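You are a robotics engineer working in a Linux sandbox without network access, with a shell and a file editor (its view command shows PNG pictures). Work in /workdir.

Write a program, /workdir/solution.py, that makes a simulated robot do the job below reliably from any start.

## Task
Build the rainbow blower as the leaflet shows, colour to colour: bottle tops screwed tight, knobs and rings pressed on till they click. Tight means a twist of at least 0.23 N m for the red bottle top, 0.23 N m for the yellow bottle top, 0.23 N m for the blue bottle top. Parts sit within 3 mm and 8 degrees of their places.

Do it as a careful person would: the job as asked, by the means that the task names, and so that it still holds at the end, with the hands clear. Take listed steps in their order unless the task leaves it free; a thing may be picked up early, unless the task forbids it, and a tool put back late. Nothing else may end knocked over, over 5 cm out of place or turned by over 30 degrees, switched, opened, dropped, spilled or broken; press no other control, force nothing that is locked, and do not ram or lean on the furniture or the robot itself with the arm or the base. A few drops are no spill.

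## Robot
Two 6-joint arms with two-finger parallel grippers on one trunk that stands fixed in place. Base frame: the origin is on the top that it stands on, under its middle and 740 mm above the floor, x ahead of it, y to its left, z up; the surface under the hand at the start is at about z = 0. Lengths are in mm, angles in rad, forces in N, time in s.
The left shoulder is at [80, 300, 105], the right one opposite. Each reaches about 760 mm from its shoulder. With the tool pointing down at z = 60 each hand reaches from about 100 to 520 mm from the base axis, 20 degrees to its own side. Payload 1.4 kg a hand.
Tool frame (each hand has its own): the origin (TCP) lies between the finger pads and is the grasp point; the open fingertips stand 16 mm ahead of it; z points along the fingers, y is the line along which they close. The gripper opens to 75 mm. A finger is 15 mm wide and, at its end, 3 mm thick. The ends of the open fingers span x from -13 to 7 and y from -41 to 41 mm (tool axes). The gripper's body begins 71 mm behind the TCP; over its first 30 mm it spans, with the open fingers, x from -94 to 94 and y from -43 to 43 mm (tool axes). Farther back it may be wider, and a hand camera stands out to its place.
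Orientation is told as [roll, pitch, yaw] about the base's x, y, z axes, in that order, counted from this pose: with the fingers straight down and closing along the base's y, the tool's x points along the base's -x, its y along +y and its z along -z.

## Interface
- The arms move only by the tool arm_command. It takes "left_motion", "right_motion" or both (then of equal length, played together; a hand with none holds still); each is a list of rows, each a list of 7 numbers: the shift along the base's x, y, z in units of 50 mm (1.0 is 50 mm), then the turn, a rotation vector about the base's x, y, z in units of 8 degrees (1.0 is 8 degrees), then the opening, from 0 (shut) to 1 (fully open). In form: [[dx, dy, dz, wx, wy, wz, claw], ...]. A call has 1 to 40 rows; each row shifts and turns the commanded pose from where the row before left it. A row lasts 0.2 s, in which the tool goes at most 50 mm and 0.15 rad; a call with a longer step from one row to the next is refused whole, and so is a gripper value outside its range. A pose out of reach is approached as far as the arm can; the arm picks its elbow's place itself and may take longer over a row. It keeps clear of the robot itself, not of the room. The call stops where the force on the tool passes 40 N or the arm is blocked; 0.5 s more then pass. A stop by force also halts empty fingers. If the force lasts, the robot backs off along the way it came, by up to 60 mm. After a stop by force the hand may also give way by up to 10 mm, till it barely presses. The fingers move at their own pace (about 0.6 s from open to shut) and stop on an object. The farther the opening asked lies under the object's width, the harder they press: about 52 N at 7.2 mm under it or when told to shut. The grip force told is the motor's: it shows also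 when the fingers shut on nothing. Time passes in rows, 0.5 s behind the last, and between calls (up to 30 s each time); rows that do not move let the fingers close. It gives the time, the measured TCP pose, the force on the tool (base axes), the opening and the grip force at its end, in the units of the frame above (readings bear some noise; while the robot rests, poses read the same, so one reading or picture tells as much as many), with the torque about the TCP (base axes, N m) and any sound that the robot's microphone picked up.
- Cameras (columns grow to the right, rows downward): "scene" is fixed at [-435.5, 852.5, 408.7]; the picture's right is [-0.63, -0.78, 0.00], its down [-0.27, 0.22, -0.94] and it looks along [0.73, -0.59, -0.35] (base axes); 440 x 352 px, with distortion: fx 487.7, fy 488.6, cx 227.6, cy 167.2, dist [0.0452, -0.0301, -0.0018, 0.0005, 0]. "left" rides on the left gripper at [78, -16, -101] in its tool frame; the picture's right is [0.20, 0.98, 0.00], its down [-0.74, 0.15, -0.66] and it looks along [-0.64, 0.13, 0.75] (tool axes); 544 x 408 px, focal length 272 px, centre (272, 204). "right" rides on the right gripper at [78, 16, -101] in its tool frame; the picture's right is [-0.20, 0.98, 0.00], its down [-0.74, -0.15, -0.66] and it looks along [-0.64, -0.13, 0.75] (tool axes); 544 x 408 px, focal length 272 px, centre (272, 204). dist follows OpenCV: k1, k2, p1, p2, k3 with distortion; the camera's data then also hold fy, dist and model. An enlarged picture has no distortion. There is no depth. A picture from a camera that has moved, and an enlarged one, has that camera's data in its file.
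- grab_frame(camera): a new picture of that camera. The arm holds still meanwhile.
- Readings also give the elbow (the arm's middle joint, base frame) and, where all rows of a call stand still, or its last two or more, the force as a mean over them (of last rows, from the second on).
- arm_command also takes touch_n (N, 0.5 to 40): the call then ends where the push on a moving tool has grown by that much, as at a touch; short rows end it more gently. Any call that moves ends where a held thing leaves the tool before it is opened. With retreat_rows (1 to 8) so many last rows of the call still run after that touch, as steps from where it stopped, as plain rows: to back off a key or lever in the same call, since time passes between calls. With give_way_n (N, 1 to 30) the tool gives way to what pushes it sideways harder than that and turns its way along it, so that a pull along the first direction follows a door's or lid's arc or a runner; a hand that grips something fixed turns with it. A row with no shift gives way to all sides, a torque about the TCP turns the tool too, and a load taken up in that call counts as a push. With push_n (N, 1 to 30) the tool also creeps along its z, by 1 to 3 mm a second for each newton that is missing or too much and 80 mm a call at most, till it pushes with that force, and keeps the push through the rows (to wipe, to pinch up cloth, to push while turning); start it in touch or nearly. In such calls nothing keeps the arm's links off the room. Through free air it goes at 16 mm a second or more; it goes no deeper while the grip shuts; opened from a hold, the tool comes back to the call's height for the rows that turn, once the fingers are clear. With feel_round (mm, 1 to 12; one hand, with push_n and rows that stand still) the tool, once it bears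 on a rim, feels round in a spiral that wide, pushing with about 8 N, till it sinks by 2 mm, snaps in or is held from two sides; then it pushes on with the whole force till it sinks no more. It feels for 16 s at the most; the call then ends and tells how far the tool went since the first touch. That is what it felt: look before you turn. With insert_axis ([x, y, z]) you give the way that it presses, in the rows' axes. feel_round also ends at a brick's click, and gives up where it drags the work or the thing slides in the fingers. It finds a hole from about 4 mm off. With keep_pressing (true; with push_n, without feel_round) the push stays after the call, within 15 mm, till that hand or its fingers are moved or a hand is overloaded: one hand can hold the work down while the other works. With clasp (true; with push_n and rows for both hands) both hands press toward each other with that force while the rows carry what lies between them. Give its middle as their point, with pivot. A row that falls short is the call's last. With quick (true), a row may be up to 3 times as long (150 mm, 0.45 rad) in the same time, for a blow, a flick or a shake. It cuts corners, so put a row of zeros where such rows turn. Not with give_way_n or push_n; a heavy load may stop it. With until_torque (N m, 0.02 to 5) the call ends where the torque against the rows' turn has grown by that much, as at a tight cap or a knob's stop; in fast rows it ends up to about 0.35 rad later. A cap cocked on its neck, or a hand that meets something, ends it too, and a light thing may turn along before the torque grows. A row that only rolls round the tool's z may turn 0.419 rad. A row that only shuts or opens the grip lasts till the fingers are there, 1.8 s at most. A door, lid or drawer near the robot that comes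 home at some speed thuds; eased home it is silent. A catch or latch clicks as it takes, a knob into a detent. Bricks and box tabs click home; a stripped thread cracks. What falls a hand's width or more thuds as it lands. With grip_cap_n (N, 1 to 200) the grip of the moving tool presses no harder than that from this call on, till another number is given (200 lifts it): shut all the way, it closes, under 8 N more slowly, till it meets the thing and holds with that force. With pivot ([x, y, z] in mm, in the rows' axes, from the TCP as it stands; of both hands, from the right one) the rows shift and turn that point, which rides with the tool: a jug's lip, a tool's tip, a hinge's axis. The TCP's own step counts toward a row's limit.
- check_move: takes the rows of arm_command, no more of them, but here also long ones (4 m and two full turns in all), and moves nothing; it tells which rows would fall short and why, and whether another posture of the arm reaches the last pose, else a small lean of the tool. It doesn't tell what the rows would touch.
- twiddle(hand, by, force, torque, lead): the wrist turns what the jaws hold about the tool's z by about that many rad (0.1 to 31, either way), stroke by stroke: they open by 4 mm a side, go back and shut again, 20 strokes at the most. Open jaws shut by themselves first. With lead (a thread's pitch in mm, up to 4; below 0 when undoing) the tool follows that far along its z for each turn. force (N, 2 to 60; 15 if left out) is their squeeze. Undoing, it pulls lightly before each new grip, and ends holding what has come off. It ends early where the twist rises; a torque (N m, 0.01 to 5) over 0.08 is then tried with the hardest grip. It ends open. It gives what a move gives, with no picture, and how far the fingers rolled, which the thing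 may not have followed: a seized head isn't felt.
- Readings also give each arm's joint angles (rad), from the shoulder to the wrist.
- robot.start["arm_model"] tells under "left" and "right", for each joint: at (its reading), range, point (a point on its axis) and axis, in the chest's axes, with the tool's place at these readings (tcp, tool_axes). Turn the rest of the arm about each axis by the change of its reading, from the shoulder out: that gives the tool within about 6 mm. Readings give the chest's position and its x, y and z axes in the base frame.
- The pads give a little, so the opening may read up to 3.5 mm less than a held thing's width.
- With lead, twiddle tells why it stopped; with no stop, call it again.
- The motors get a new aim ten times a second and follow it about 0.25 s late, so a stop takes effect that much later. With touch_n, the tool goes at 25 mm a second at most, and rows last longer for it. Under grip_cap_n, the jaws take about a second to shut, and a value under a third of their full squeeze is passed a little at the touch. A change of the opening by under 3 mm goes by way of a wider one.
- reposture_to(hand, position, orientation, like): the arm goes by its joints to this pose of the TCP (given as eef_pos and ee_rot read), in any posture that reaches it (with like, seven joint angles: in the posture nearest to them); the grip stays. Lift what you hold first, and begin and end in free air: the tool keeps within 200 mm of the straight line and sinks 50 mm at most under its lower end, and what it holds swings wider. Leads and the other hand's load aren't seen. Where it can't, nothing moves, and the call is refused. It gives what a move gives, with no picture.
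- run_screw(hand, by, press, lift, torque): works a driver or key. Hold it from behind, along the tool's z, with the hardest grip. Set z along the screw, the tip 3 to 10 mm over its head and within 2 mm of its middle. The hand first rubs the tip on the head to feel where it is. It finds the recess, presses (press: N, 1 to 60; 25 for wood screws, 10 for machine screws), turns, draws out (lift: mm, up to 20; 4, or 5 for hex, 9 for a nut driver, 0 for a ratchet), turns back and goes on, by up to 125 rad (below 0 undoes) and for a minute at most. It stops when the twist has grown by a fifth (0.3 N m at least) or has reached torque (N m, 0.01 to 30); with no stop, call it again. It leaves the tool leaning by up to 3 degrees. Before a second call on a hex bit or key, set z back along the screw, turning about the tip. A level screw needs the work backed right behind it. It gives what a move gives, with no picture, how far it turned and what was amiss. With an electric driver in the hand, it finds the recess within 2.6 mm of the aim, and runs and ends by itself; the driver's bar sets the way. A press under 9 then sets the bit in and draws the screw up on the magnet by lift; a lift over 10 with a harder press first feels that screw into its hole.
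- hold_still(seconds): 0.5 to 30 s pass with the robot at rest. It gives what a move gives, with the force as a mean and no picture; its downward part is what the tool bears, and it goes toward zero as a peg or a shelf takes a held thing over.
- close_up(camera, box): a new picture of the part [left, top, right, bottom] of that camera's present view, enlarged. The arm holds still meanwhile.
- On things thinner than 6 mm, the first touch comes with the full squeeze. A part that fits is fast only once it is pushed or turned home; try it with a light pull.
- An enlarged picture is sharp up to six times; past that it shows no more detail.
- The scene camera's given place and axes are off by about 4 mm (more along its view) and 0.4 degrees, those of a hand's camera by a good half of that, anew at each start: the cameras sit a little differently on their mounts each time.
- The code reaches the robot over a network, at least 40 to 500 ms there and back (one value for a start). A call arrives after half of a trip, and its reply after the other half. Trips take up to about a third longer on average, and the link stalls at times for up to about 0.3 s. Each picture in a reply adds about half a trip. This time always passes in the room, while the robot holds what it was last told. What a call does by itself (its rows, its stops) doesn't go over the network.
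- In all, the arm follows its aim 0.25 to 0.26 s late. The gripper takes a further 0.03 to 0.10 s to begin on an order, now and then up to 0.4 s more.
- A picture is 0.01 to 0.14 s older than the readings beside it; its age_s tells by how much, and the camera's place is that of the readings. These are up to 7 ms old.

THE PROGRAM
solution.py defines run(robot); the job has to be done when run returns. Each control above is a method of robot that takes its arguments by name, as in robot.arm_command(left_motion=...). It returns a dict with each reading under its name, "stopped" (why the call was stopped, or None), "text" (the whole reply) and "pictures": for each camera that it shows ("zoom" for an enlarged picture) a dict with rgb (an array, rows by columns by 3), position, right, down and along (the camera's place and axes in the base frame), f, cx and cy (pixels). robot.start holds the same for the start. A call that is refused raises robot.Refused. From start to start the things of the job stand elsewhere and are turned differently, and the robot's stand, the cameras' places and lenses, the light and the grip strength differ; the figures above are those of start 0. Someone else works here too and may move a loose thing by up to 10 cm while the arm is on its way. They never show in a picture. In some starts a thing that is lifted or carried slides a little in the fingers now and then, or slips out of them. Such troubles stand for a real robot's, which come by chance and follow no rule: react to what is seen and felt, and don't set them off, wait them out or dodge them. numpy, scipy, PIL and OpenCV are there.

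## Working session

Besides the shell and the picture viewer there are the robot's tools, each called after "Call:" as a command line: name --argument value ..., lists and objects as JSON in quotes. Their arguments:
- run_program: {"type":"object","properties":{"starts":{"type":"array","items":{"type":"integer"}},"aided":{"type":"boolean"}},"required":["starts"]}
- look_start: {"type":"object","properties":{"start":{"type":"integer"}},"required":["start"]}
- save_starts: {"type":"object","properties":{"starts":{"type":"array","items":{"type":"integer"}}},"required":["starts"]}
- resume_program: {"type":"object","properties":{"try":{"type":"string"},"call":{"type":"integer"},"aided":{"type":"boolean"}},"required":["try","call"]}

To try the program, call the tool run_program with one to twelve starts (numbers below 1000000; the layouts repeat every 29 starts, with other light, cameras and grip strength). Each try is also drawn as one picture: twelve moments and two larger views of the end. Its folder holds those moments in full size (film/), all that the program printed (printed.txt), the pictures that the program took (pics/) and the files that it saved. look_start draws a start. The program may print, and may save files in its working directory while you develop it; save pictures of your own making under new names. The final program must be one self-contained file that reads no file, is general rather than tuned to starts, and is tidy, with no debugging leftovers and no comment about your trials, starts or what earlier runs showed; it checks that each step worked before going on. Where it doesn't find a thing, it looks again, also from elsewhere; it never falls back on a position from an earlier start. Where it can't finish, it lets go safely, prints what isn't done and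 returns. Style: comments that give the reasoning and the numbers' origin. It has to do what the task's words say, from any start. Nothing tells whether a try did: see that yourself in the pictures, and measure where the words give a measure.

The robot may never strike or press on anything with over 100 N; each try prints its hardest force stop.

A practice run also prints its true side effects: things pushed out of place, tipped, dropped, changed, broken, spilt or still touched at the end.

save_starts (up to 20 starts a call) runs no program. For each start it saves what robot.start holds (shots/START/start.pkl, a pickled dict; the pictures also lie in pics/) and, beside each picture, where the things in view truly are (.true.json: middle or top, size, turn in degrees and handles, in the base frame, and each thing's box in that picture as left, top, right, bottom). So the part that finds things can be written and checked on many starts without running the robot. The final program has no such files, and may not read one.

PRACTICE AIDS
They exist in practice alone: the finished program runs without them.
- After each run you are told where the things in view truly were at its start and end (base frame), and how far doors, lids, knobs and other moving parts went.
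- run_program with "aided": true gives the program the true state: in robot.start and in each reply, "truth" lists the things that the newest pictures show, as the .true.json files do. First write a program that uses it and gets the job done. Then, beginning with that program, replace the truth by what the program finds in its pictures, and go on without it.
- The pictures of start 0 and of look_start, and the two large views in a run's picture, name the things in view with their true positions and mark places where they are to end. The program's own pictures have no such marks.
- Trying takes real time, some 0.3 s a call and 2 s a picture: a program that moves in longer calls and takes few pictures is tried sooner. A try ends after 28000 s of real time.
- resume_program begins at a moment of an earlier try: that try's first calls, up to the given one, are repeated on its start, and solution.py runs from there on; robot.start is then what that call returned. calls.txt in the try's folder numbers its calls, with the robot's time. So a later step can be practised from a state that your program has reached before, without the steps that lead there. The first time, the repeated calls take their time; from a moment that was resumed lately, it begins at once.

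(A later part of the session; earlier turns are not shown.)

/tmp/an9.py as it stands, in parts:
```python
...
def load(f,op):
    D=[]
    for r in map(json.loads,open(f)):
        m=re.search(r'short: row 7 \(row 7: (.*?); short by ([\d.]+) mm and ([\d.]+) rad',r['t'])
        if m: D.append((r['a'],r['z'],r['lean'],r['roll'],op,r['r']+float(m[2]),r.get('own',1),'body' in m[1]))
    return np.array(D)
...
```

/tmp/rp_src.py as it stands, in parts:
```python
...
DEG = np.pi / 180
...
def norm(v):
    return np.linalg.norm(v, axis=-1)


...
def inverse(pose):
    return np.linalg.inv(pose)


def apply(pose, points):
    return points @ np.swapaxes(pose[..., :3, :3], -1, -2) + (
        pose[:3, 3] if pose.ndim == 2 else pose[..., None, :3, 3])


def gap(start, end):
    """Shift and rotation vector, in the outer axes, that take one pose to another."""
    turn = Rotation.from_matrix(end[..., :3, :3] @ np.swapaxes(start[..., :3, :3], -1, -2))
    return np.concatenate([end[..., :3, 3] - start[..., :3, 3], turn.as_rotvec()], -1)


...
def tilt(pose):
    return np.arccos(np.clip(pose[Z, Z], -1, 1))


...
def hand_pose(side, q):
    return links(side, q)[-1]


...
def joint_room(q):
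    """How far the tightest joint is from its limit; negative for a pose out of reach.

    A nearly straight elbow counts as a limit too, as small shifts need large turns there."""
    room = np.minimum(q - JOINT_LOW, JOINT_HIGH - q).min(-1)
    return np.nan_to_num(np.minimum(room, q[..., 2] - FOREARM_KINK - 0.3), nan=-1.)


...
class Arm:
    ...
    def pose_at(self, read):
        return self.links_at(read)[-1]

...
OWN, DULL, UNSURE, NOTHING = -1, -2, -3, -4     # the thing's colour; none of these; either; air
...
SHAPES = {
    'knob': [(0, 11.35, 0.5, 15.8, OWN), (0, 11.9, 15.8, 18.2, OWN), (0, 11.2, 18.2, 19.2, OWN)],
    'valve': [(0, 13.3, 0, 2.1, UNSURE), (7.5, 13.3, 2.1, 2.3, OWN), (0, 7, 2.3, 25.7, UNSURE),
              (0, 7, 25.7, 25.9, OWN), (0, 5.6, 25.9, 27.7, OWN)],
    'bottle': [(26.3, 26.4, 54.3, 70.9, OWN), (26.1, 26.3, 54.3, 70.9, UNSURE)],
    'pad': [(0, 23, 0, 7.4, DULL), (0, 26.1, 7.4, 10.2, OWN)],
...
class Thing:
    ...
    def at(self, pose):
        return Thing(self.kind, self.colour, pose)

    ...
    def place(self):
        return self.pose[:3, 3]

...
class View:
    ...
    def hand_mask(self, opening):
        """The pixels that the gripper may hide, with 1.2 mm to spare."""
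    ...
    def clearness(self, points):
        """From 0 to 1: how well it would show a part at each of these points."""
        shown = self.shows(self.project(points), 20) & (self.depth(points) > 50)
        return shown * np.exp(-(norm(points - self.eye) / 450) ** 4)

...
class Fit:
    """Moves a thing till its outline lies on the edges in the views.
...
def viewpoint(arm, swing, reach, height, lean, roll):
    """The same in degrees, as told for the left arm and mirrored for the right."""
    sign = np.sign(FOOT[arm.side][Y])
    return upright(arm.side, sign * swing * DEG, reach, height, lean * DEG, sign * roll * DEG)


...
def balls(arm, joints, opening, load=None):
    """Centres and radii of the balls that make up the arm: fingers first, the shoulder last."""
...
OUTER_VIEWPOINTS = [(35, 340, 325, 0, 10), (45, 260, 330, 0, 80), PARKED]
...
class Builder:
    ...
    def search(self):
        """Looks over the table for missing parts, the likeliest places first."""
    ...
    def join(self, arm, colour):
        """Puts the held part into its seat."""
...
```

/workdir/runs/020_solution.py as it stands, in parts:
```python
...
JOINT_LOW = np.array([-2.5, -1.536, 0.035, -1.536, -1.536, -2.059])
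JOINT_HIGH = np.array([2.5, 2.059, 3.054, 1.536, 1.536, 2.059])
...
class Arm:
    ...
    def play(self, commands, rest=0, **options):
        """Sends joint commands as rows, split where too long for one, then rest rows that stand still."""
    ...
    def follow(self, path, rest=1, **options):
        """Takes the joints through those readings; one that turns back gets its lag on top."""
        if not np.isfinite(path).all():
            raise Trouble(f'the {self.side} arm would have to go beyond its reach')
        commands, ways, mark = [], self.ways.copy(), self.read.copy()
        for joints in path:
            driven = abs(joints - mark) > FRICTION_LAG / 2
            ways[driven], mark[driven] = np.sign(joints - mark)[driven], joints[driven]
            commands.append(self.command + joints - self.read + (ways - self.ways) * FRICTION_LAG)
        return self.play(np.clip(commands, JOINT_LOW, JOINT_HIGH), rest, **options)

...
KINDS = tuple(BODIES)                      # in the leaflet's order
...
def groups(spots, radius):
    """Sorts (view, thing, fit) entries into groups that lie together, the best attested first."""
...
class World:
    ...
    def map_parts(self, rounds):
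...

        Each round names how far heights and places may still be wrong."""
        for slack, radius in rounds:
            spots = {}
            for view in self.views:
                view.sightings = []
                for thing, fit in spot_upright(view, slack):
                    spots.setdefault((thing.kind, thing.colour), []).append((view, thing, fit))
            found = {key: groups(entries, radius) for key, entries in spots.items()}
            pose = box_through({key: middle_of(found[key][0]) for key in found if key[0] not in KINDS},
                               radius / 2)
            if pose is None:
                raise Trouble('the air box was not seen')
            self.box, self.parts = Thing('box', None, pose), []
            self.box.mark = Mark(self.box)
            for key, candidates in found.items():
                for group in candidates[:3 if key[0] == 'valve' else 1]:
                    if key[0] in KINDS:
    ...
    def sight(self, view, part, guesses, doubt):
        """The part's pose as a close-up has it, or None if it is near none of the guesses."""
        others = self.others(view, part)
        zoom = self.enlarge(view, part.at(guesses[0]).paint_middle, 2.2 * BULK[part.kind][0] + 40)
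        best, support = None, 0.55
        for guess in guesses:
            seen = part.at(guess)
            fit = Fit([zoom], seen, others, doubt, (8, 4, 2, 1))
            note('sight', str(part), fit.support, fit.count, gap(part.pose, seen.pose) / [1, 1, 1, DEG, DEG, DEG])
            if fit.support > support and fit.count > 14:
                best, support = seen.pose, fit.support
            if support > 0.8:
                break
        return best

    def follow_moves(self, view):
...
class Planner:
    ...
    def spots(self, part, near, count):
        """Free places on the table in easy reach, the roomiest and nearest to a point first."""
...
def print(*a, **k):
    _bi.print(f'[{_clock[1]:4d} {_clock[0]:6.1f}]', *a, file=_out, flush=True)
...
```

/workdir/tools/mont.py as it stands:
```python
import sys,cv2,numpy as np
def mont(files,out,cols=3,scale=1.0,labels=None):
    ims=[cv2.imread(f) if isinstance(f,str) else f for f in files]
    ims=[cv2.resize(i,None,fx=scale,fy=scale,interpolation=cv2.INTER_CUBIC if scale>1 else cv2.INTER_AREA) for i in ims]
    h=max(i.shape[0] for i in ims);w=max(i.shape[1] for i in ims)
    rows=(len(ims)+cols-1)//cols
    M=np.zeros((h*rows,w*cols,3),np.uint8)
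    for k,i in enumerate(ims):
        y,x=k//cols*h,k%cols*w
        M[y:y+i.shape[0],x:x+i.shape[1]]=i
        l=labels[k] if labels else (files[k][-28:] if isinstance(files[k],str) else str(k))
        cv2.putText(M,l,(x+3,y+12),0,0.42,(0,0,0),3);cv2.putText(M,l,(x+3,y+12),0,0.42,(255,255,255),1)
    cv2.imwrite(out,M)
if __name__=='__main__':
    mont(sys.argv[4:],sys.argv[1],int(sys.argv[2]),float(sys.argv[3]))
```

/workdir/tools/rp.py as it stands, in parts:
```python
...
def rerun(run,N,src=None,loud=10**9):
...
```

```bash
cd /workdir && cat > /tmp/d3.py <<'EOF'
exec(open('/workdir/tools/rp.py').read())
import sys,io,contextlib
for st in sys.argv[1:]:
    rn='020_start'+st;N=min(420,sum(1 for _ in open(f'/workdir/runs/{rn}/log.jsonl')))
    text=open('/workdir/runs/020_solution.py').read()
    text=text.replace("        return self.play(np.clip(commands, JOINT_LOW, JOINT_HIGH), rest, **options)","        w0, r0 = self.ways.copy(), self.read.copy()\n        r = self.play(np.clip(commands, JOINT_LOW, JOINT_HIGH), rest, **options)\n        REC.append((self.side, w0, ways, r0, np.array(path[-1]), self.read.copy(), np.abs(self.force).max(), rest, __import__('sys')._getframe(2).f_code.co_name))\n        return r")
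    text=text.replace("            found = {key: groups(entries, radius) for key, entries in spots.items()}","            found = {key: groups(entries, radius) for key, entries in spots.items()}\n            WORTH[:] = sorted((round(sum(f.support ** 3 * min(f.count, 60) for _, _, f in g)), k[0], i) for k, c in found.items() if k[0] in KINDS for i, g in enumerate(c))")
    open('/tmp/v%s.py'%st,'w').write(text);REC=[];WORTH=[]
    with contextlib.redirect_stdout(io.StringIO()): B=rerun(rn,N,'/tmp/v%s.py'%st)
    pickle.dump(REC,open(f'/tmp/rec{st}.pkl','wb'))
    print(st,'first',[w for w,k,i in WORTH if i<(3 if k=='valve' else 1)][:4],'second',[w for w,k,i in WORTH if i>=(3 if k=='valve' else 1)][-3:],flush=True)
EOF
(python3 /tmp/d3.py 0 1 3 4 6 8 & python3 /tmp/d3.py 11 12 13 15 19 21; wait); cat > /tmp/d4.py <<'EOF'
import pickle,numpy as np
np.set_printoptions(precision=1,suppress=True,linewidth=170,floatmode='fixed')
for st in (0,1,3,4,6,8,11,12,13,15,19,21):
    R=[r for r in pickle.load(open(f'/tmp/rec{st}.pkl','rb')) if r[7]>0 and r[8] in('settle','line_up','grip','set_down')]
    for side in ('left','right'):
        Q=[r for r in R if r[0]==side]
        if len(Q)<10: continue
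        w0,w,r0,t,r1=(np.array([r[i] for r in Q]) for i in range(1,6))
        ok=np.abs(r1-t).max(1,keepdims=True)<0.04
        e=(r1-t)*w*1000;rev=(w0*w<0)&ok;same=(w0*w>0)&(abs(t-r0)>0.004)&ok
        f=lambda m,g:np.array([g(e[m[:,j],j]) if m[:,j].sum()>2 else np.nan for j in range(5)])
        print(st,side[0],len(Q),'rev',f(rev,np.mean),'sd',f(rev,np.std),'same',f(same,np.mean),'sd',f(same,np.std))
EOF
python3 /tmp/d4.py
```

```text
11 first [48, 95, 97, 178] second [3, 6, 9]
0 first [84, 114, 133, 156] second [3, 5, 7]
12 first [151, 264, 269, 269] second [5, 7, 7]
1 first [123, 125, 166, 198] second [4, 12]
3 first [7, 100, 137, 143] second [2, 4]
13 first [123, 153, 203, 260] second [4, 4]
4 first [60, 160, 164, 188] second [3, 5, 8]
15 first [94, 109, 115, 149] second [5]
6 first [120, 143, 148, 214] second [4, 5]
19 first [119, 133, 167, 198] second [2, 4, 4]
21 first [158, 163, 173, 184] second [2, 5, 24]
8 first [38, 163, 166, 241] second [6]
0 l 75 rev [ 2.0 -2.1 -3.0 -0.8  0.8] sd [3.1 4.6 6.1 4.5 3.5] same [2.1 0.2 0.4 0.2 0.2] sd [6.4 3.8 5.5 5.7 4.0]
1 l 19 rev [ 0.9 -2.5 -5.3 -3.2 -1.0] sd [2.2 1.9 3.3 3.3 3.6] same [-0.5  3.2 -1.1 -1.5  0.3] sd [2.5 5.5 7.2 5.5 3.4]
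1 r 50 rev [ 1.0 -3.4  0.7 -2.4 -0.5] sd [2.5 2.7 7.4 4.0 2.6] same [ 0.5 -0.6 -0.6 -1.3  0.2] sd [2.7 3.1 4.9 4.6 3.3]
3 r 26 rev [  0.8  -4.5 -10.1  -4.4   0.4] sd [1.6 5.2 9.7 8.4 2.6] same [-1.6 -0.1 -0.0 -2.3 -3.4] sd [3.4 4.0 5.7 4.4 3.7]
4 l 12 rev [ nan  nan -0.8 -1.6  2.1] sd [ nan  nan 12.1  6.9  1.7] same [ 0.4 -1.6  1.3  0.3  nan] sd [2.5 3.7 4.6 3.3 nan]
4 r 72 rev [ 1.4 -6.6 -4.3 -1.6 -0.7] sd [1.4 4.9 7.1 4.9 3.4] same [ 0.0 -2.0 -0.9 -0.8  0.3] sd [3.7 5.0 6.5 5.6 4.6]
6 l 48 rev [ 0.8 -1.7  3.2  1.4  0.0] sd [1.0 6.6 9.7 6.2 2.5] same [ 1.8  0.0 -1.9 -2.0 -0.5] sd [3.6 6.9 7.7 6.0 3.5]
6 r 23 rev [ 0.9 -3.6 -1.1  2.9 -0.4] sd [2.3 2.4 8.0 3.3 3.4] same [-0.0 -0.6  0.0 -0.8 -1.8] sd [1.8 3.4 6.7 3.7 2.3]
8 l 37 rev [ 0.7 -5.4 -1.0 -3.1 -0.7] sd [1.6 8.4 7.7 7.8 1.8] same [-0.4 -0.0  0.7 -1.2 -9.8] sd [ 2.0  4.7  4.7  7.5 12.4]
8 r 41 rev [ 1.3 -7.9  2.3 -2.0 -2.0] sd [1.8 6.9 8.1 6.6 2.9] same [-0.4 -0.3 -0.4  0.4 -1.2] sd [2.0 3.6 6.5 4.4 2.2]
11 l 49 rev [ 1.9 -4.1 -5.5 -2.9 -0.1] sd [1.7 3.7 5.6 3.7 3.3] same [-1.6 -1.9  1.1  0.5 -2.3] sd [2.7 2.9 5.3 5.6 2.9]
11 r 43 rev [ 0.6 -3.6 -2.7  0.5 -2.5] sd [ 1.4 13.4 16.8 10.4  3.9] same [-1.6 -2.1 -0.1 -2.6  0.4] sd [3.9 4.7 8.4 8.4 4.7]
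12 l 25 rev [ 2.1 -5.5 -1.9 -1.0 -1.0] sd [ 3.3  4.3 10.1  8.5  5.8] same [-1.3 -0.6  0.4 -0.6 -2.0] sd [3.4 4.0 7.6 4.6 3.5]
12 r 42 rev [ 1.2 -0.9  6.1 -2.1 -0.8] sd [ 1.5  7.1 11.2  3.2  3.2] same [ 0.4 -0.7  1.1  0.5 -0.5] sd [3.4 4.0 3.9 5.3 2.6]
13 l 37 rev [ 0.9 -0.7 -3.3 -0.7 -0.2] sd [1.3 4.0 7.2 4.5 1.7] same [-0.4 -0.6  1.1 -1.2 -0.2] sd [1.7 4.6 5.0 6.0 2.0]
13 r 42 rev [ 1.5 -5.4 -0.6 -2.4  0.8] sd [1.6 4.0 6.7 4.3 3.5] same [-0.2 -0.5 -1.8 -0.8 -1.5] sd [2.3 4.5 5.4 5.0 2.5]
15 l 47 rev [ 2.4 -0.9  4.2 -6.2 -0.7] sd [ 2.3  4.5  8.2 11.0  3.6] same [ 0.1 -6.0  2.0 -3.7 -3.3] sd [ 2.8  5.6  5.4 12.3  6.1]
15 r 36 rev [ 2.5 -3.2 -6.6 -2.1 -1.3] sd [2.6 7.3 5.2 5.8 2.3] same [0.4 0.2 0.8 0.2 0.0] sd [5.4 3.9 7.7 7.2 3.3]
19 l 37 rev [ 0.6 -4.4  1.6  0.1 -2.0] sd [1.3 5.0 5.5 5.2 1.7] same [-0.7 -2.3 -0.8 -1.0 -1.1] sd [2.4 5.1 8.7 7.4 3.4]
19 r 38 rev [ 0.8 -7.0  4.7  0.4 -1.5] sd [ 2.3  6.8 15.9  9.2  3.2] same [ 1.6  1.3 -0.0 -0.6 -1.2] sd [4.1 6.2 7.6 5.9 4.6]
21 r 17 rev [ 0.2 -4.4 -8.4 -4.7 -2.4] sd [1.0 3.3 7.4 4.6 1.4] same [-0.9  2.5  2.1  3.7 -0.7] sd [ 1.2  5.5 13.1  7.1  3.1]
```

```bash
cd /workdir && cat > /tmp/d5.py <<'EOF'
exec(open('/workdir/tools/rp.py').read())
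import io,contextlib
with contextlib.redirect_stdout(io.StringIO()): B=rerun('020_start0',46)
W=B.world;print(W.sides,len(W.views))
xs=np.arange(50,590,30);ys=np.arange(0,700,40)
P=np.array([[x,y,10.] for x in xs for y in ys])
def show(c):
    print('   ',' '.join('%3d'%y for y in ys))
    for i,x in enumerate(xs[::2]): print('%3d'%x,' '.join('%3d'%(10*v) for v in c.reshape(len(xs),-1)[2*i]))
c=sum(v.clearness(P) for v in W.views);show(c)
arm=W.arms[0];first=W.views[0]
def cl(stop): 
    h=arm.pose_at(viewpoint(arm,*stop));return first.clearness(apply(first.hand_pose@inverse(h),P))
best=[]
for sw in range(20,111,10):
  for r in (230,260,290,320):
    for roll in range(-105,106,15):
        q=viewpoint(arm,sw,r,330,0,roll)
        if joint_room(q)<.08: continue
        ce,ra=balls(arm,q[None],75);ymax=(ce[0,:,1]+ra).max();xmin=(ce[0,:,0]-ra).min()
        best.append((np.minimum(c+cl((sw,r,330,0,roll)),1.3).sum(),sw,r,roll,ymax,xmin))
best.sort(reverse=True);print(np.array(best[:12]))
show(c+cl((best[0][1],best[0][2],330,0,best[0][3])))
for s in OUTER_VIEWPOINTS: ce,ra=balls(arm,viewpoint(arm,*s)[None],75);print((ce[0,:,1]+ra).max())
EOF
python3 /tmp/d5.py; for s in 0 1 3 4 6 8 11 12 13 15 19 21; do python3 - $s <<'EOF'
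import json,sys,numpy as np
T={(t['name'],tuple(t['centre'][:2])) for l in list(open(f'/workdir/runs/020_start{sys.argv[1]}/log.jsonl'))[:70] for t in json.loads(l).get('truth') or []}
ys=[c[1] for n,c in T if any(k in n for k in('knob','valve','bottle','pad','ring'))]
print(sys.argv[1],min(ys),max(ys),end=' | ')
EOF
done
```

```text
(np.float64(-452.0), np.float64(944.0)) 25
      0  40  80 120 160 200 240 280 320 360 400 440 480 520 560 600 640 680
 50   9   9   4  11  18  17  19   9  13  12   8   7   0   0   5   4   3   3
110  29  20  22  20  24  30  24  24  23  15   9   8   8   7  15  13  11   4
170  36  45  31  21  29  27  32  35  22  15  25  24  27  33  17  15  13  11
230  48  39  32  48  48  41  34  33  25  42  32  30  37  34  30   9   8   6
290  79  87  68  72  62  46  44  42  48  42  31  46  43  39  34  21  10   1
350  86  85  88  77  75  47  46  67  61  47  49  32  50  37  33  28  21  11
410  66  60  60  53  43  46  69  60  57  53  41  19   8  15  22  12  10   8
470  27  25  44  45  44  43  49  53  51  56  43  39  21   6  12  10   7   6
530  22  25  29  44  39  46  51  51  52  41  36  33  17  21  17  13   7   3
[]
0 -152.0 576.0 | 1 -391.0 378.0 | 3 -536.0 238.0 | 4 -419.0 382.0 | 6 -287.0 486.0 | 8 -317.0 374.0 | 11 -322.0 440.0 | 12 -441.0 357.0 | 13 -396.0 299.0 | 15 -259.0 487.0 | 19 -443.0 297.0 | 21 -276.0 399.0 | Traceback (most recent call last):
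  File "/tmp/d5.py", line 23, in <module>
    show(c+cl((best[0][1],best[0][2],330,0,best[0][3])))
               ~~~~^^^
IndexError: list index out of range
```

```bash
cd /workdir && cat > /tmp/d6.py <<'EOF'
# collect every close-up fit of the logged runs: (view, thing at fitted pose, others, doubt)
exec(open('/workdir/tools/rp.py').read())
import sys,io,contextlib
for st in sys.argv[1:]:
    rn='020_start'+st;N=sum(1 for _ in open(f'/workdir/runs/{rn}/log.jsonl'))
    text=open('/workdir/runs/020_solution.py').read()
    text=text.replace("        best, support = None, 0.55\n","        best, support = None, 0.55\n        REC.append(dict(n=zoom.n, kind=part.kind, colour=part.colour, pose=part.pose, held=view.arm.held is part, seated=part.seat is not None, guess=guesses[0], doubt=doubt, others=[(o.kind, o.colour, o.pose) for o in others], views=[{k: v for k, v in w.__dict__.items() if k not in ('arm', 'rgb', 'blobs', 'sightings', 'hand')} | dict(mount=w.arm.mount) for w in (view, zoom)]))\n")
    text=text.replace("            if support > 0.8:\n                break\n","            if support > 0.8:\n                break\n        REC[-1].update(best=best, support=support)\n")
    open('/tmp/v%s.py'%st,'w').write(text);REC=[]
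    with contextlib.redirect_stdout(io.StringIO()): B=rerun(rn,N,'/tmp/v%s.py'%st)
    pickle.dump(REC,open(f'/workdir/runs/{rn}/sights.pkl','wb'));print(st,len(REC),flush=True)
EOF
time (python3 /tmp/d6.py 0 1 4 6 8 11 & python3 /tmp/d6.py 12 13 15 19; wait)
```

```text
Shell command timed out.
Tool interaction exceeded 880.0 seconds.
```

```bash

```

```text
(no output)
```

```bash
cd /workdir; pkill -f d6.py; ls -la runs/020_start*/sights.pkl; free -m; ps aux --sort=-%mem | head -4 | cut -c1-150
```

```text
-rw-r--r-- 1 agent agent 275407 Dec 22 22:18 runs/020_start0/sights.pkl
-rw-r--r-- 1 agent agent 265240 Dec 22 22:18 runs/020_start1/sights.pkl
-rw-r--r-- 1 agent agent 264422 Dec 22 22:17 runs/020_start12/sights.pkl
-rw-r--r-- 1 agent agent 280701 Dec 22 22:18 runs/020_start13/sights.pkl
-rw-r--r-- 1 agent agent 286919 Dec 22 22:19 runs/020_start15/sights.pkl
-rw-r--r-- 1 agent agent 163468 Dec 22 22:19 runs/020_start4/sights.pkl
-rw-r--r-- 1 agent agent 177691 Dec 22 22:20 runs/020_start6/sights.pkl
               total        used        free      shared  buff/cache   available
Mem:            3984         296        3763          13          98        3688
Swap:              0           0           0
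USER       PID %CPU %MEM    VSZ   RSS TTY      STAT START   TIME COMMAND
root         1  0.2  0.3  67176 12716 ?        S<Ll 14:07   1:28 /process_api --firecracker-init --addr 0.0.0.0:2024 --max-ws-buffer-size 32768 --bloc
agent     6528  0.0  0.1   7112  4240 ?        R    22:32   0:00 ps aux --sort=-%mem
```

```bash
cd /workdir && cat > tools/sights.py <<'EOF'
"""exec this: sights(kind) yields (run, record, whole view, zoom, others) of the logged close-up fits"""
exec(open('/workdir/tools/lib.py').read())
def mkview(d,run):
    v=object.__new__(View);v.__dict__.update(d);v.rgb=cv2.imread(f"{run}/p{v.n:04d}.png")[...,::-1].astype(np.float32)*v.gains
    v.hand,v.blobs=v.hand_mask(v.opening),{};return v
def sights(kind=None,test=lambda r:True):
    for f in sorted(glob.glob('/workdir/runs/*/sights.pkl')):
        run=f[:-11]
        for r in pickle.load(open(f,'rb')):
            if (kind is None or r['kind']==kind) and test(r): yield run[14:],r,mkview(r['views'][0],run),mkview(r['views'][1],run),[Thing(*o) for o in r['others']]
EOF
cat > /tmp/d7.py <<'EOF'
exec(open('/workdir/tools/sights.py').read())
S=[(rn,r,z,o) for rn,r,v,z,o in sights('pad',lambda r:r['best'] is not None or r['n']==632)]
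print(len(S))
base=SHAPES['pad'][:]
for extra in ([],[(0,25.5,10.2,11.2,OWN)],[(0,25.5,10.2,12,OWN)],[(0,24.5,10.2,12,OWN)],[(0,23.5,10.2,12,OWN)],[(0,24.5,10.2,12.6,OWN)],[(23,25,10.2,12.8,UNSURE),(0,23,10.2,11.5,OWN)]):
    SHAPES['pad']=base+extra;out=[]
    for rn,r,z,o in S:
        t=Thing('pad',r['colour'],r['best'] if r['best'] is not None else r['guess']);f=Fit([z],t,o,r['doubt'],(4,2,1))
        d=gap(r['best'],t.pose) if r['best'] is not None else np.zeros(6)
        out.append((f.support,f.count,r['held'],r['seated'],t.place[2],(t.place-z.eye)@z.axes[:,2]-(t.place-d[:3]-z.eye)@z.axes[:,2],tilt(t.pose)/DEG))
    out=np.array(out);tab=(out[:,2]==0)&(out[:,3]==0)
    print(extra,'support mean %.2f min %.2f p10 %.2f count %d'%(out[:,0].mean(),out[:,0].min(),np.percentile(out[:,0],10),out[:,1].mean()),'z table %.2f+-%.2f'%(out[tab,4].mean(),out[tab,4].std()),'depth change %.2f'%out[:,5].mean(),'tilt',out[tab,6].mean().round(2),flush=True)
EOF
timeout 400 python3 /tmp/d7.py; sed -i 's/if joint_room(q)<.08/if joint_room(q)<.03/' /tmp/d5.py; timeout 100 python3 /tmp/d5.py | tail -28
```

```text
77
[] support mean 0.97 min 0.52 p10 0.95 count 89 z table 0.94+-0.50 depth change 0.10 tilt 2.0
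[(0, 25.5, 10.2, 11.2, -1)] support mean 0.96 min 0.66 p10 0.93 count 97 z table 0.97+-0.38 depth change -0.06 tilt 1.45
[(0, 25.5, 10.2, 12, -1)] support mean 0.95 min 0.89 p10 0.91 count 92 z table 0.09+-0.37 depth change 0.70 tilt 0.93
[(0, 24.5, 10.2, 12, -1)] support mean 0.93 min 0.67 p10 0.86 count 95 z table 0.92+-0.40 depth change -0.02 tilt 1.59
[(0, 23.5, 10.2, 12, -1)] support mean 0.95 min 0.66 p10 0.82 count 96 z table 1.01+-0.42 depth change 0.08 tilt 2.01
[(0, 24.5, 10.2, 12.6, -1)] support mean 0.87 min 0.71 p10 0.80 count 85 z table 0.32+-0.40 depth change 0.46 tilt 1.16
[(23, 25, 10.2, 12.8, -3), (0, 23, 10.2, 11.5, -1)] support mean 0.98 min 0.86 p10 0.94 count 48 z table 0.34+-0.43 depth change 0.47 tilt 1.6
410  66  60  60  53  43  46  69  60  57  53  41  19   8  15  22  12  10   8
470  27  25  44  45  44  43  49  53  51  56  43  39  21   6  12  10   7   6
530  22  25  29  44  39  46  51  51  52  41  36  33  17  21  17  13   7   3
[[ 406.4    80.    320.    -90.    709.21  -27.49]
 [ 405.27   80.    320.    -75.    709.21  -24.66]
 [ 405.     90.    320.    -75.    715.53  -72.64]
 [ 404.99   80.    230.   -105.    620.41  -37.99]
 [ 404.92   90.    320.    -90.    715.53  -81.26]
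 [ 404.73   80.    290.    -75.    679.66  -30.14]
 [ 404.48   50.    320.     30.    624.91   32.7 ]
 [ 404.31   80.    260.    -75.    650.06  -35.62]
 [ 404.28   90.    290.    -75.    685.48  -72.91]
 [ 403.81   90.    290.    -90.    685.48  -81.52]
 [ 403.65   80.    290.    -90.    679.66  -32.96]
 [ 403.64  100.    320.    -75.    710.36 -117.02]]
      0  40  80 120 160 200 240 280 320 360 400 440 480 520 560 600 640 680
 50   9   9   4  11  18  17  19   9  13  12  15  15   9   9  14  13  12  11
110  29  20  22  20  24  30  24  24  23  21  16  16  16  15  23  21  20  12
170  36  45  31  21  29  27  32  35  27  21  31  31  27  33  25  23  21  11
230  48  39  32  48  48  41  34  33  29  47  32  30  37  41  37  16  15   6
290  79  87  68  72  62  46  44  44  48  42  31  46  43  44  40  27  15   7
350  86  85  88  77  75  47  47  67  61  47  49  32  54  41  37  32  25  15
410  66  60  60  53  43  46  69  60  57  53  41  19  10  18  25  15  13  10
470  27  25  44  45  44  43  49  53  51  56  43  40  23   8  13  12   9   7
530  22  25  29  44  39  46  51  51  52  41  36  33  17  21  17  13   7   3
562.8393804651635
560.2337091070696
361.2435794285188
```

```bash
cd /workdir && timeout 100 python3 - <<'EOF'
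exec(open('/workdir/tools/lib.py').read())
for f in sorted(glob.glob('runs/020*/sights.pkl')):
    R=[r for r in pickle.load(open(f,'rb')) if r['held'] and r['best'] is not None]
    out=[]
    for r in R:
        t=Thing(r['kind'],r['colour'],r['pose']);d=t.at(r['best']).paint_middle-t.paint_middle;a=np.degrees(np.arccos(np.clip(r['pose'][:3,2]@r['best'][:3,2],-1,1)))
        if norm(d)>3 or a>4: out.append(f"{r['n']}:{r['kind']} {norm(d):.0f}mm {a:.0f}d")
    print(f[9:-11],len(R),out)
EOF
grep -h "confirm" runs/020_start{0,1,11,12,13,15,19}/out.txt | awk '{print}' | sed -E 's/.*confirm //' | tr -d '[],' | awk '{k=int(((NR-1)%15)/3); n[k]++; z[k]+=$3; zz[k]+=$3*$3; r=sqrt($1*$1+$2*$2+$3*$3); if(r>m[k])m[k]=r} END{for(k=0;k<5;k++) print k,n[k],z[k]/n[k],sqrt(zz[k]/n[k]-(z[k]/n[k])^2),m[k]}'; for s in 0 1 11 12 13 15 19; do grep -B8 "sight.*bottle" runs/020_start$s/out.txt | grep -E "turn 7[0-9][0-9]" | sed -E 's/.*turn ([0-9]+) .*, ([-0-9.]+)\] *(.{0,8}).*/\1:\2:\3/' | tr '\n' ' ' | cut -c1-330; echo; done
```

```text
start0 31 ['363:bottle 5mm 3d', '496:bottle 3mm 1d']
start1 30 ['454:bottle 4mm 2d', '463:bottle 5mm 0d', '671:ring 3mm 0d']
start12 30 ['144:valve 3mm 1d', '568:pad 3mm 1d']
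start13 30 ['64:knob 4mm 1d', '486:bottle 4mm 1d']
start15 32 ['344:bottle 3mm 16d']
start4 17 []
start6 20 ['195:valve 3mm 1d', '260:valve 4mm 1d', '422:bottle 1mm 14d']
0 21 1.15381 0.324514 2.06371
1 21 -0.148095 0.267165 1.44156
2 21 -1.33952 0.470668 2.23405
3 21 -0.0347619 0.343312 1.45509
4 21 -1.15 0.431145 2.0091
700:0.06: 702:0.09: 720:0.02: 725:0.09: 730:0.23: 732:0.37: 734:0.4: 735:0.43: 736:0.48: 706:0.05: 711:0.03: 718:0.06: 723:0.06: 728:0.21: 731:0.33: 733:0.47: 716:0.06: 722:0.06: 727:0.21: 730:0.35: 731:0.34: 732:0.42: 733:0.47: 

704:0.01: 710:0.02: 716:0.06: 721:0.07: 725:-0.06:stopped  721:0.08: 726:0.21: 729:0.42: 730:0.41: 731:0.44: 731:0.38: 732:0.0:stopped  720:0.08: 725:0.29: 727:0.31: 728:0.38: 730:0.42: 731:0.45: 732:0.51: 

703:0.1: 709:0.07: 714:0.1: 720:0.08: 726:0.23: 727:0.39: 728:-0.02:stopped  701:0.09: 707:0.1: 709:0.05: 726:0.07: 733:0.09: 738:0.08: 745:0.1: 751:0.06: 756:0.05: 762:0.03: 768:0.04:stopped  702:0.09: 708:0.07: 715:0.0: 721:0.05: 724:-0.04:stopped  

703:0.07: 709:0.09: 715:0.04: 720:0.11: 725:0.27: 727:0.37: 728:0.48: 704:0.07: 710:0.05: 716:0.11: 722:0.09: 726:0.32: 728:0.35: 729:0.5: 706:0.09: 711:0.05: 717:0.04: 723:0.09: 728:0.28: 729:0.33: 730:0.5: 

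713:0.08: 718:0.05: 724:0.19: 727:0.36: 728:0.39: 729:0.43: 730:0.7: 708:0.03: 714:0.08: 719:0.09: 725:0.2: 729:0.31: 730:0.33: 730:0.06:stopped  706:0.08: 712:0.09: 718:0.06: 721:0.19: 724:-0.01:stopped  

703:0.02: 709:0.06: 715:0.08: 721:0.06: 726:0.16: 730:0.43: 732:0.48: 723:0.13: 729:0.2: 731:0.39: 733:0.38: 734:0.4: 735:0.44: 737:0.53: 701:0.1: 708:0.06: 712:0.1: 720:0.06: 721:0.14: 725:0.24: 728:0.33: 729:0.42: 730:0.51: 

712:0.06: 718:0.01: 723:0.14: 728:0.28: 729:0.37: 731:0.42: 732:0.48: 708:0.06: 713:0.03: 720:0.09: 725:0.16: 729:0.33: 731:0.39: 732:0.47: 711:0.06: 718:0.07: 723:0.15: 728:0.29: 729:0.35: 730:0.46: 731:0.5: 
```

```bash
cd /workdir && timeout 60 python3 - <<'EOF'
import re,glob,numpy as np
INS={'knob':6,'valve':7,'bottle':11.5,'pad':84,'ring':85.5}
res={k:[] for k in INS}
for f in sorted(glob.glob('runs/020*/out.txt')):
    seq=None
    for l in open(f):
        m=re.search(r'STEP (\w+)',l)
        if m: kind=m[1]
        if ' off [' in l: seq=[]
        m=re.search(r'lower \[([^\]]*)\] \[([^\]]*)\]',l)
        if m and seq is not None:
            p=np.array(eval(m[1]));F=eval(m[2]);seq.append((np.hypot(*p[:2]),p[2],F[2]))
            if p[2]<INS[kind]: res[kind].append(('in',seq,f[14:-8]));seq=None
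        if ' felt ' in l and seq: res[kind].append(('felt',seq,f[14:-8]));seq=None
for k,R in res.items():
    ok=[max(a for a,z,f in s[:-1]) for t,s,_ in R if t=='in' and len(s)>1]
    print(k,'in: max lateral above',np.round(np.sort(ok),1))
    for t,s,n in R:
        if t=='felt' or max(a for a,z,f in s[:-1] or s)>2.3: print('   ',n,t,' '.join('%.1f/%.1f/%.0f'%x for x in s))
EOF
```

```text
knob in: max lateral above [ 0.2  0.4  0.5  0.6  0.6  0.6  0.7  0.7  0.7  0.8  0.8  0.8  0.8  0.8
  0.9  0.9  1.   1.   1.   1.   1.1  1.1  1.1  1.2  1.2  1.3  1.3  1.3
  1.4  1.4  1.5 12.4]
    0 felt 0.6/14.8/0 0.6/13.9/3 0.2/13.1/7
    11 felt 0.6/14.8/-1 2.9/14.5/4 4.0/14.2/5 4.6/14.1/6 5.6/14.1/7
    6 in 0.3/16.0/1 3.5/15.3/4 7.2/15.2/4 10.9/14.5/7 12.4/6.7/2 12.5/3.7/1
    8 felt 0.3/14.4/0 0.5/13.9/3 0.6/13.4/6 0.9/12.8/8
    8 felt 0.3/15.8/-2 1.0/14.9/4 0.4/14.1/6
valve in: max lateral above [0.6 0.7 0.7 0.9 1.  1.  1.1 1.2 1.4 1.4 1.4 1.5 1.7 1.7 1.8 1.8 2.  2.
 2.  2.  2.  2.2 2.3 2.3 2.5 2.5 2.7 2.8 3.5]
    0 in 0.4/16.2/0 2.5/15.3/-0 1.9/11.5/2 2.1/7.3/1 2.3/3.4/1
    0 in 0.6/16.1/0 1.9/15.6/0 2.8/12.6/1 0.9/7.0/1
    13 in 0.4/17.9/0 2.2/16.0/2 2.1/12.4/1 2.3/10.2/3 2.1/4.4/2
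    15 in 0.2/16.9/1 1.9/15.5/0 2.7/12.8/1 1.8/8.8/1 1.5/4.7/1
    19 in 2.2/14.7/0 3.5/13.2/1 2.0/9.5/1 2.1/4.7/1
    4 felt 0.6/16.1/1 2.0/12.3/1 2.1/11.8/4 2.0/11.6/8
    6 in 0.7/18.1/1 1.0/14.8/1 2.2/12.5/-0 2.5/11.0/2 1.7/6.6/1
bottle in: max lateral above [0.1 0.2 0.4 0.4 0.5 0.6 0.6 0.6 0.6 0.6 0.6 0.7 0.7 0.7 0.8 0.8 0.8 0.8
 0.9 1.  1.7 1.8 1.9 2.2 2.8 2.8]
    0 in 2.8/16.5/-0 0.7/15.8/1 0.9/10.6/0
    19 in 0.5/14.9/-0 2.8/14.3/2 2.4/11.2/4
pad in: max lateral above [0.2 0.4 0.4 0.6 0.6 0.6 0.6 0.7 0.7 0.7 0.7 0.8 1.3 1.5]
    0 felt 0.4/90.0/1 0.8/86.9/2 0.8/86.5/3 0.9/85.8/5
    1 felt 0.0/89.8/1 0.2/86.5/2 0.2/86.1/5
    11 felt 0.4/89.0/1 1.0/88.8/2 4.1/88.2/4 5.1/87.7/4 6.3/87.3/5
    11 felt 0.4/90.8/1 1.2/87.4/1 1.2/87.1/4 1.0/86.9/6
    12 felt 0.3/89.9/2 0.5/86.9/2 0.3/86.5/5 0.4/85.5/7
    13 felt 0.3/88.7/2 0.3/88.0/3 0.2/87.7/5 0.2/87.5/4 0.5/87.1/6 0.5/86.5/6
    13 felt 0.5/90.8/0 0.7/88.9/2 0.9/87.0/4
    15 felt 0.6/90.4/1 1.1/88.2/2 0.7/87.3/2 0.7/87.0/4 0.8/86.6/4 0.8/86.3/6
ring in: max lateral above [0.5 0.6 0.6 0.6 0.7 0.7 0.8 0.9 1.  1.1 1.2 1.3 1.3 1.4 1.4 1.5 1.6 1.7
 2.2 2.9]
    12 felt 0.5/95.8/1 1.2/93.6/2 1.3/93.6/3 1.4/93.6/5 1.5/93.7/5 2.7/92.2/6 3.2/91.8/6 4.2/91.0/9
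    15 in 0.3/96.0/-2 2.9/93.5/1 1.0/90.7/2 0.9/84.8/0
```

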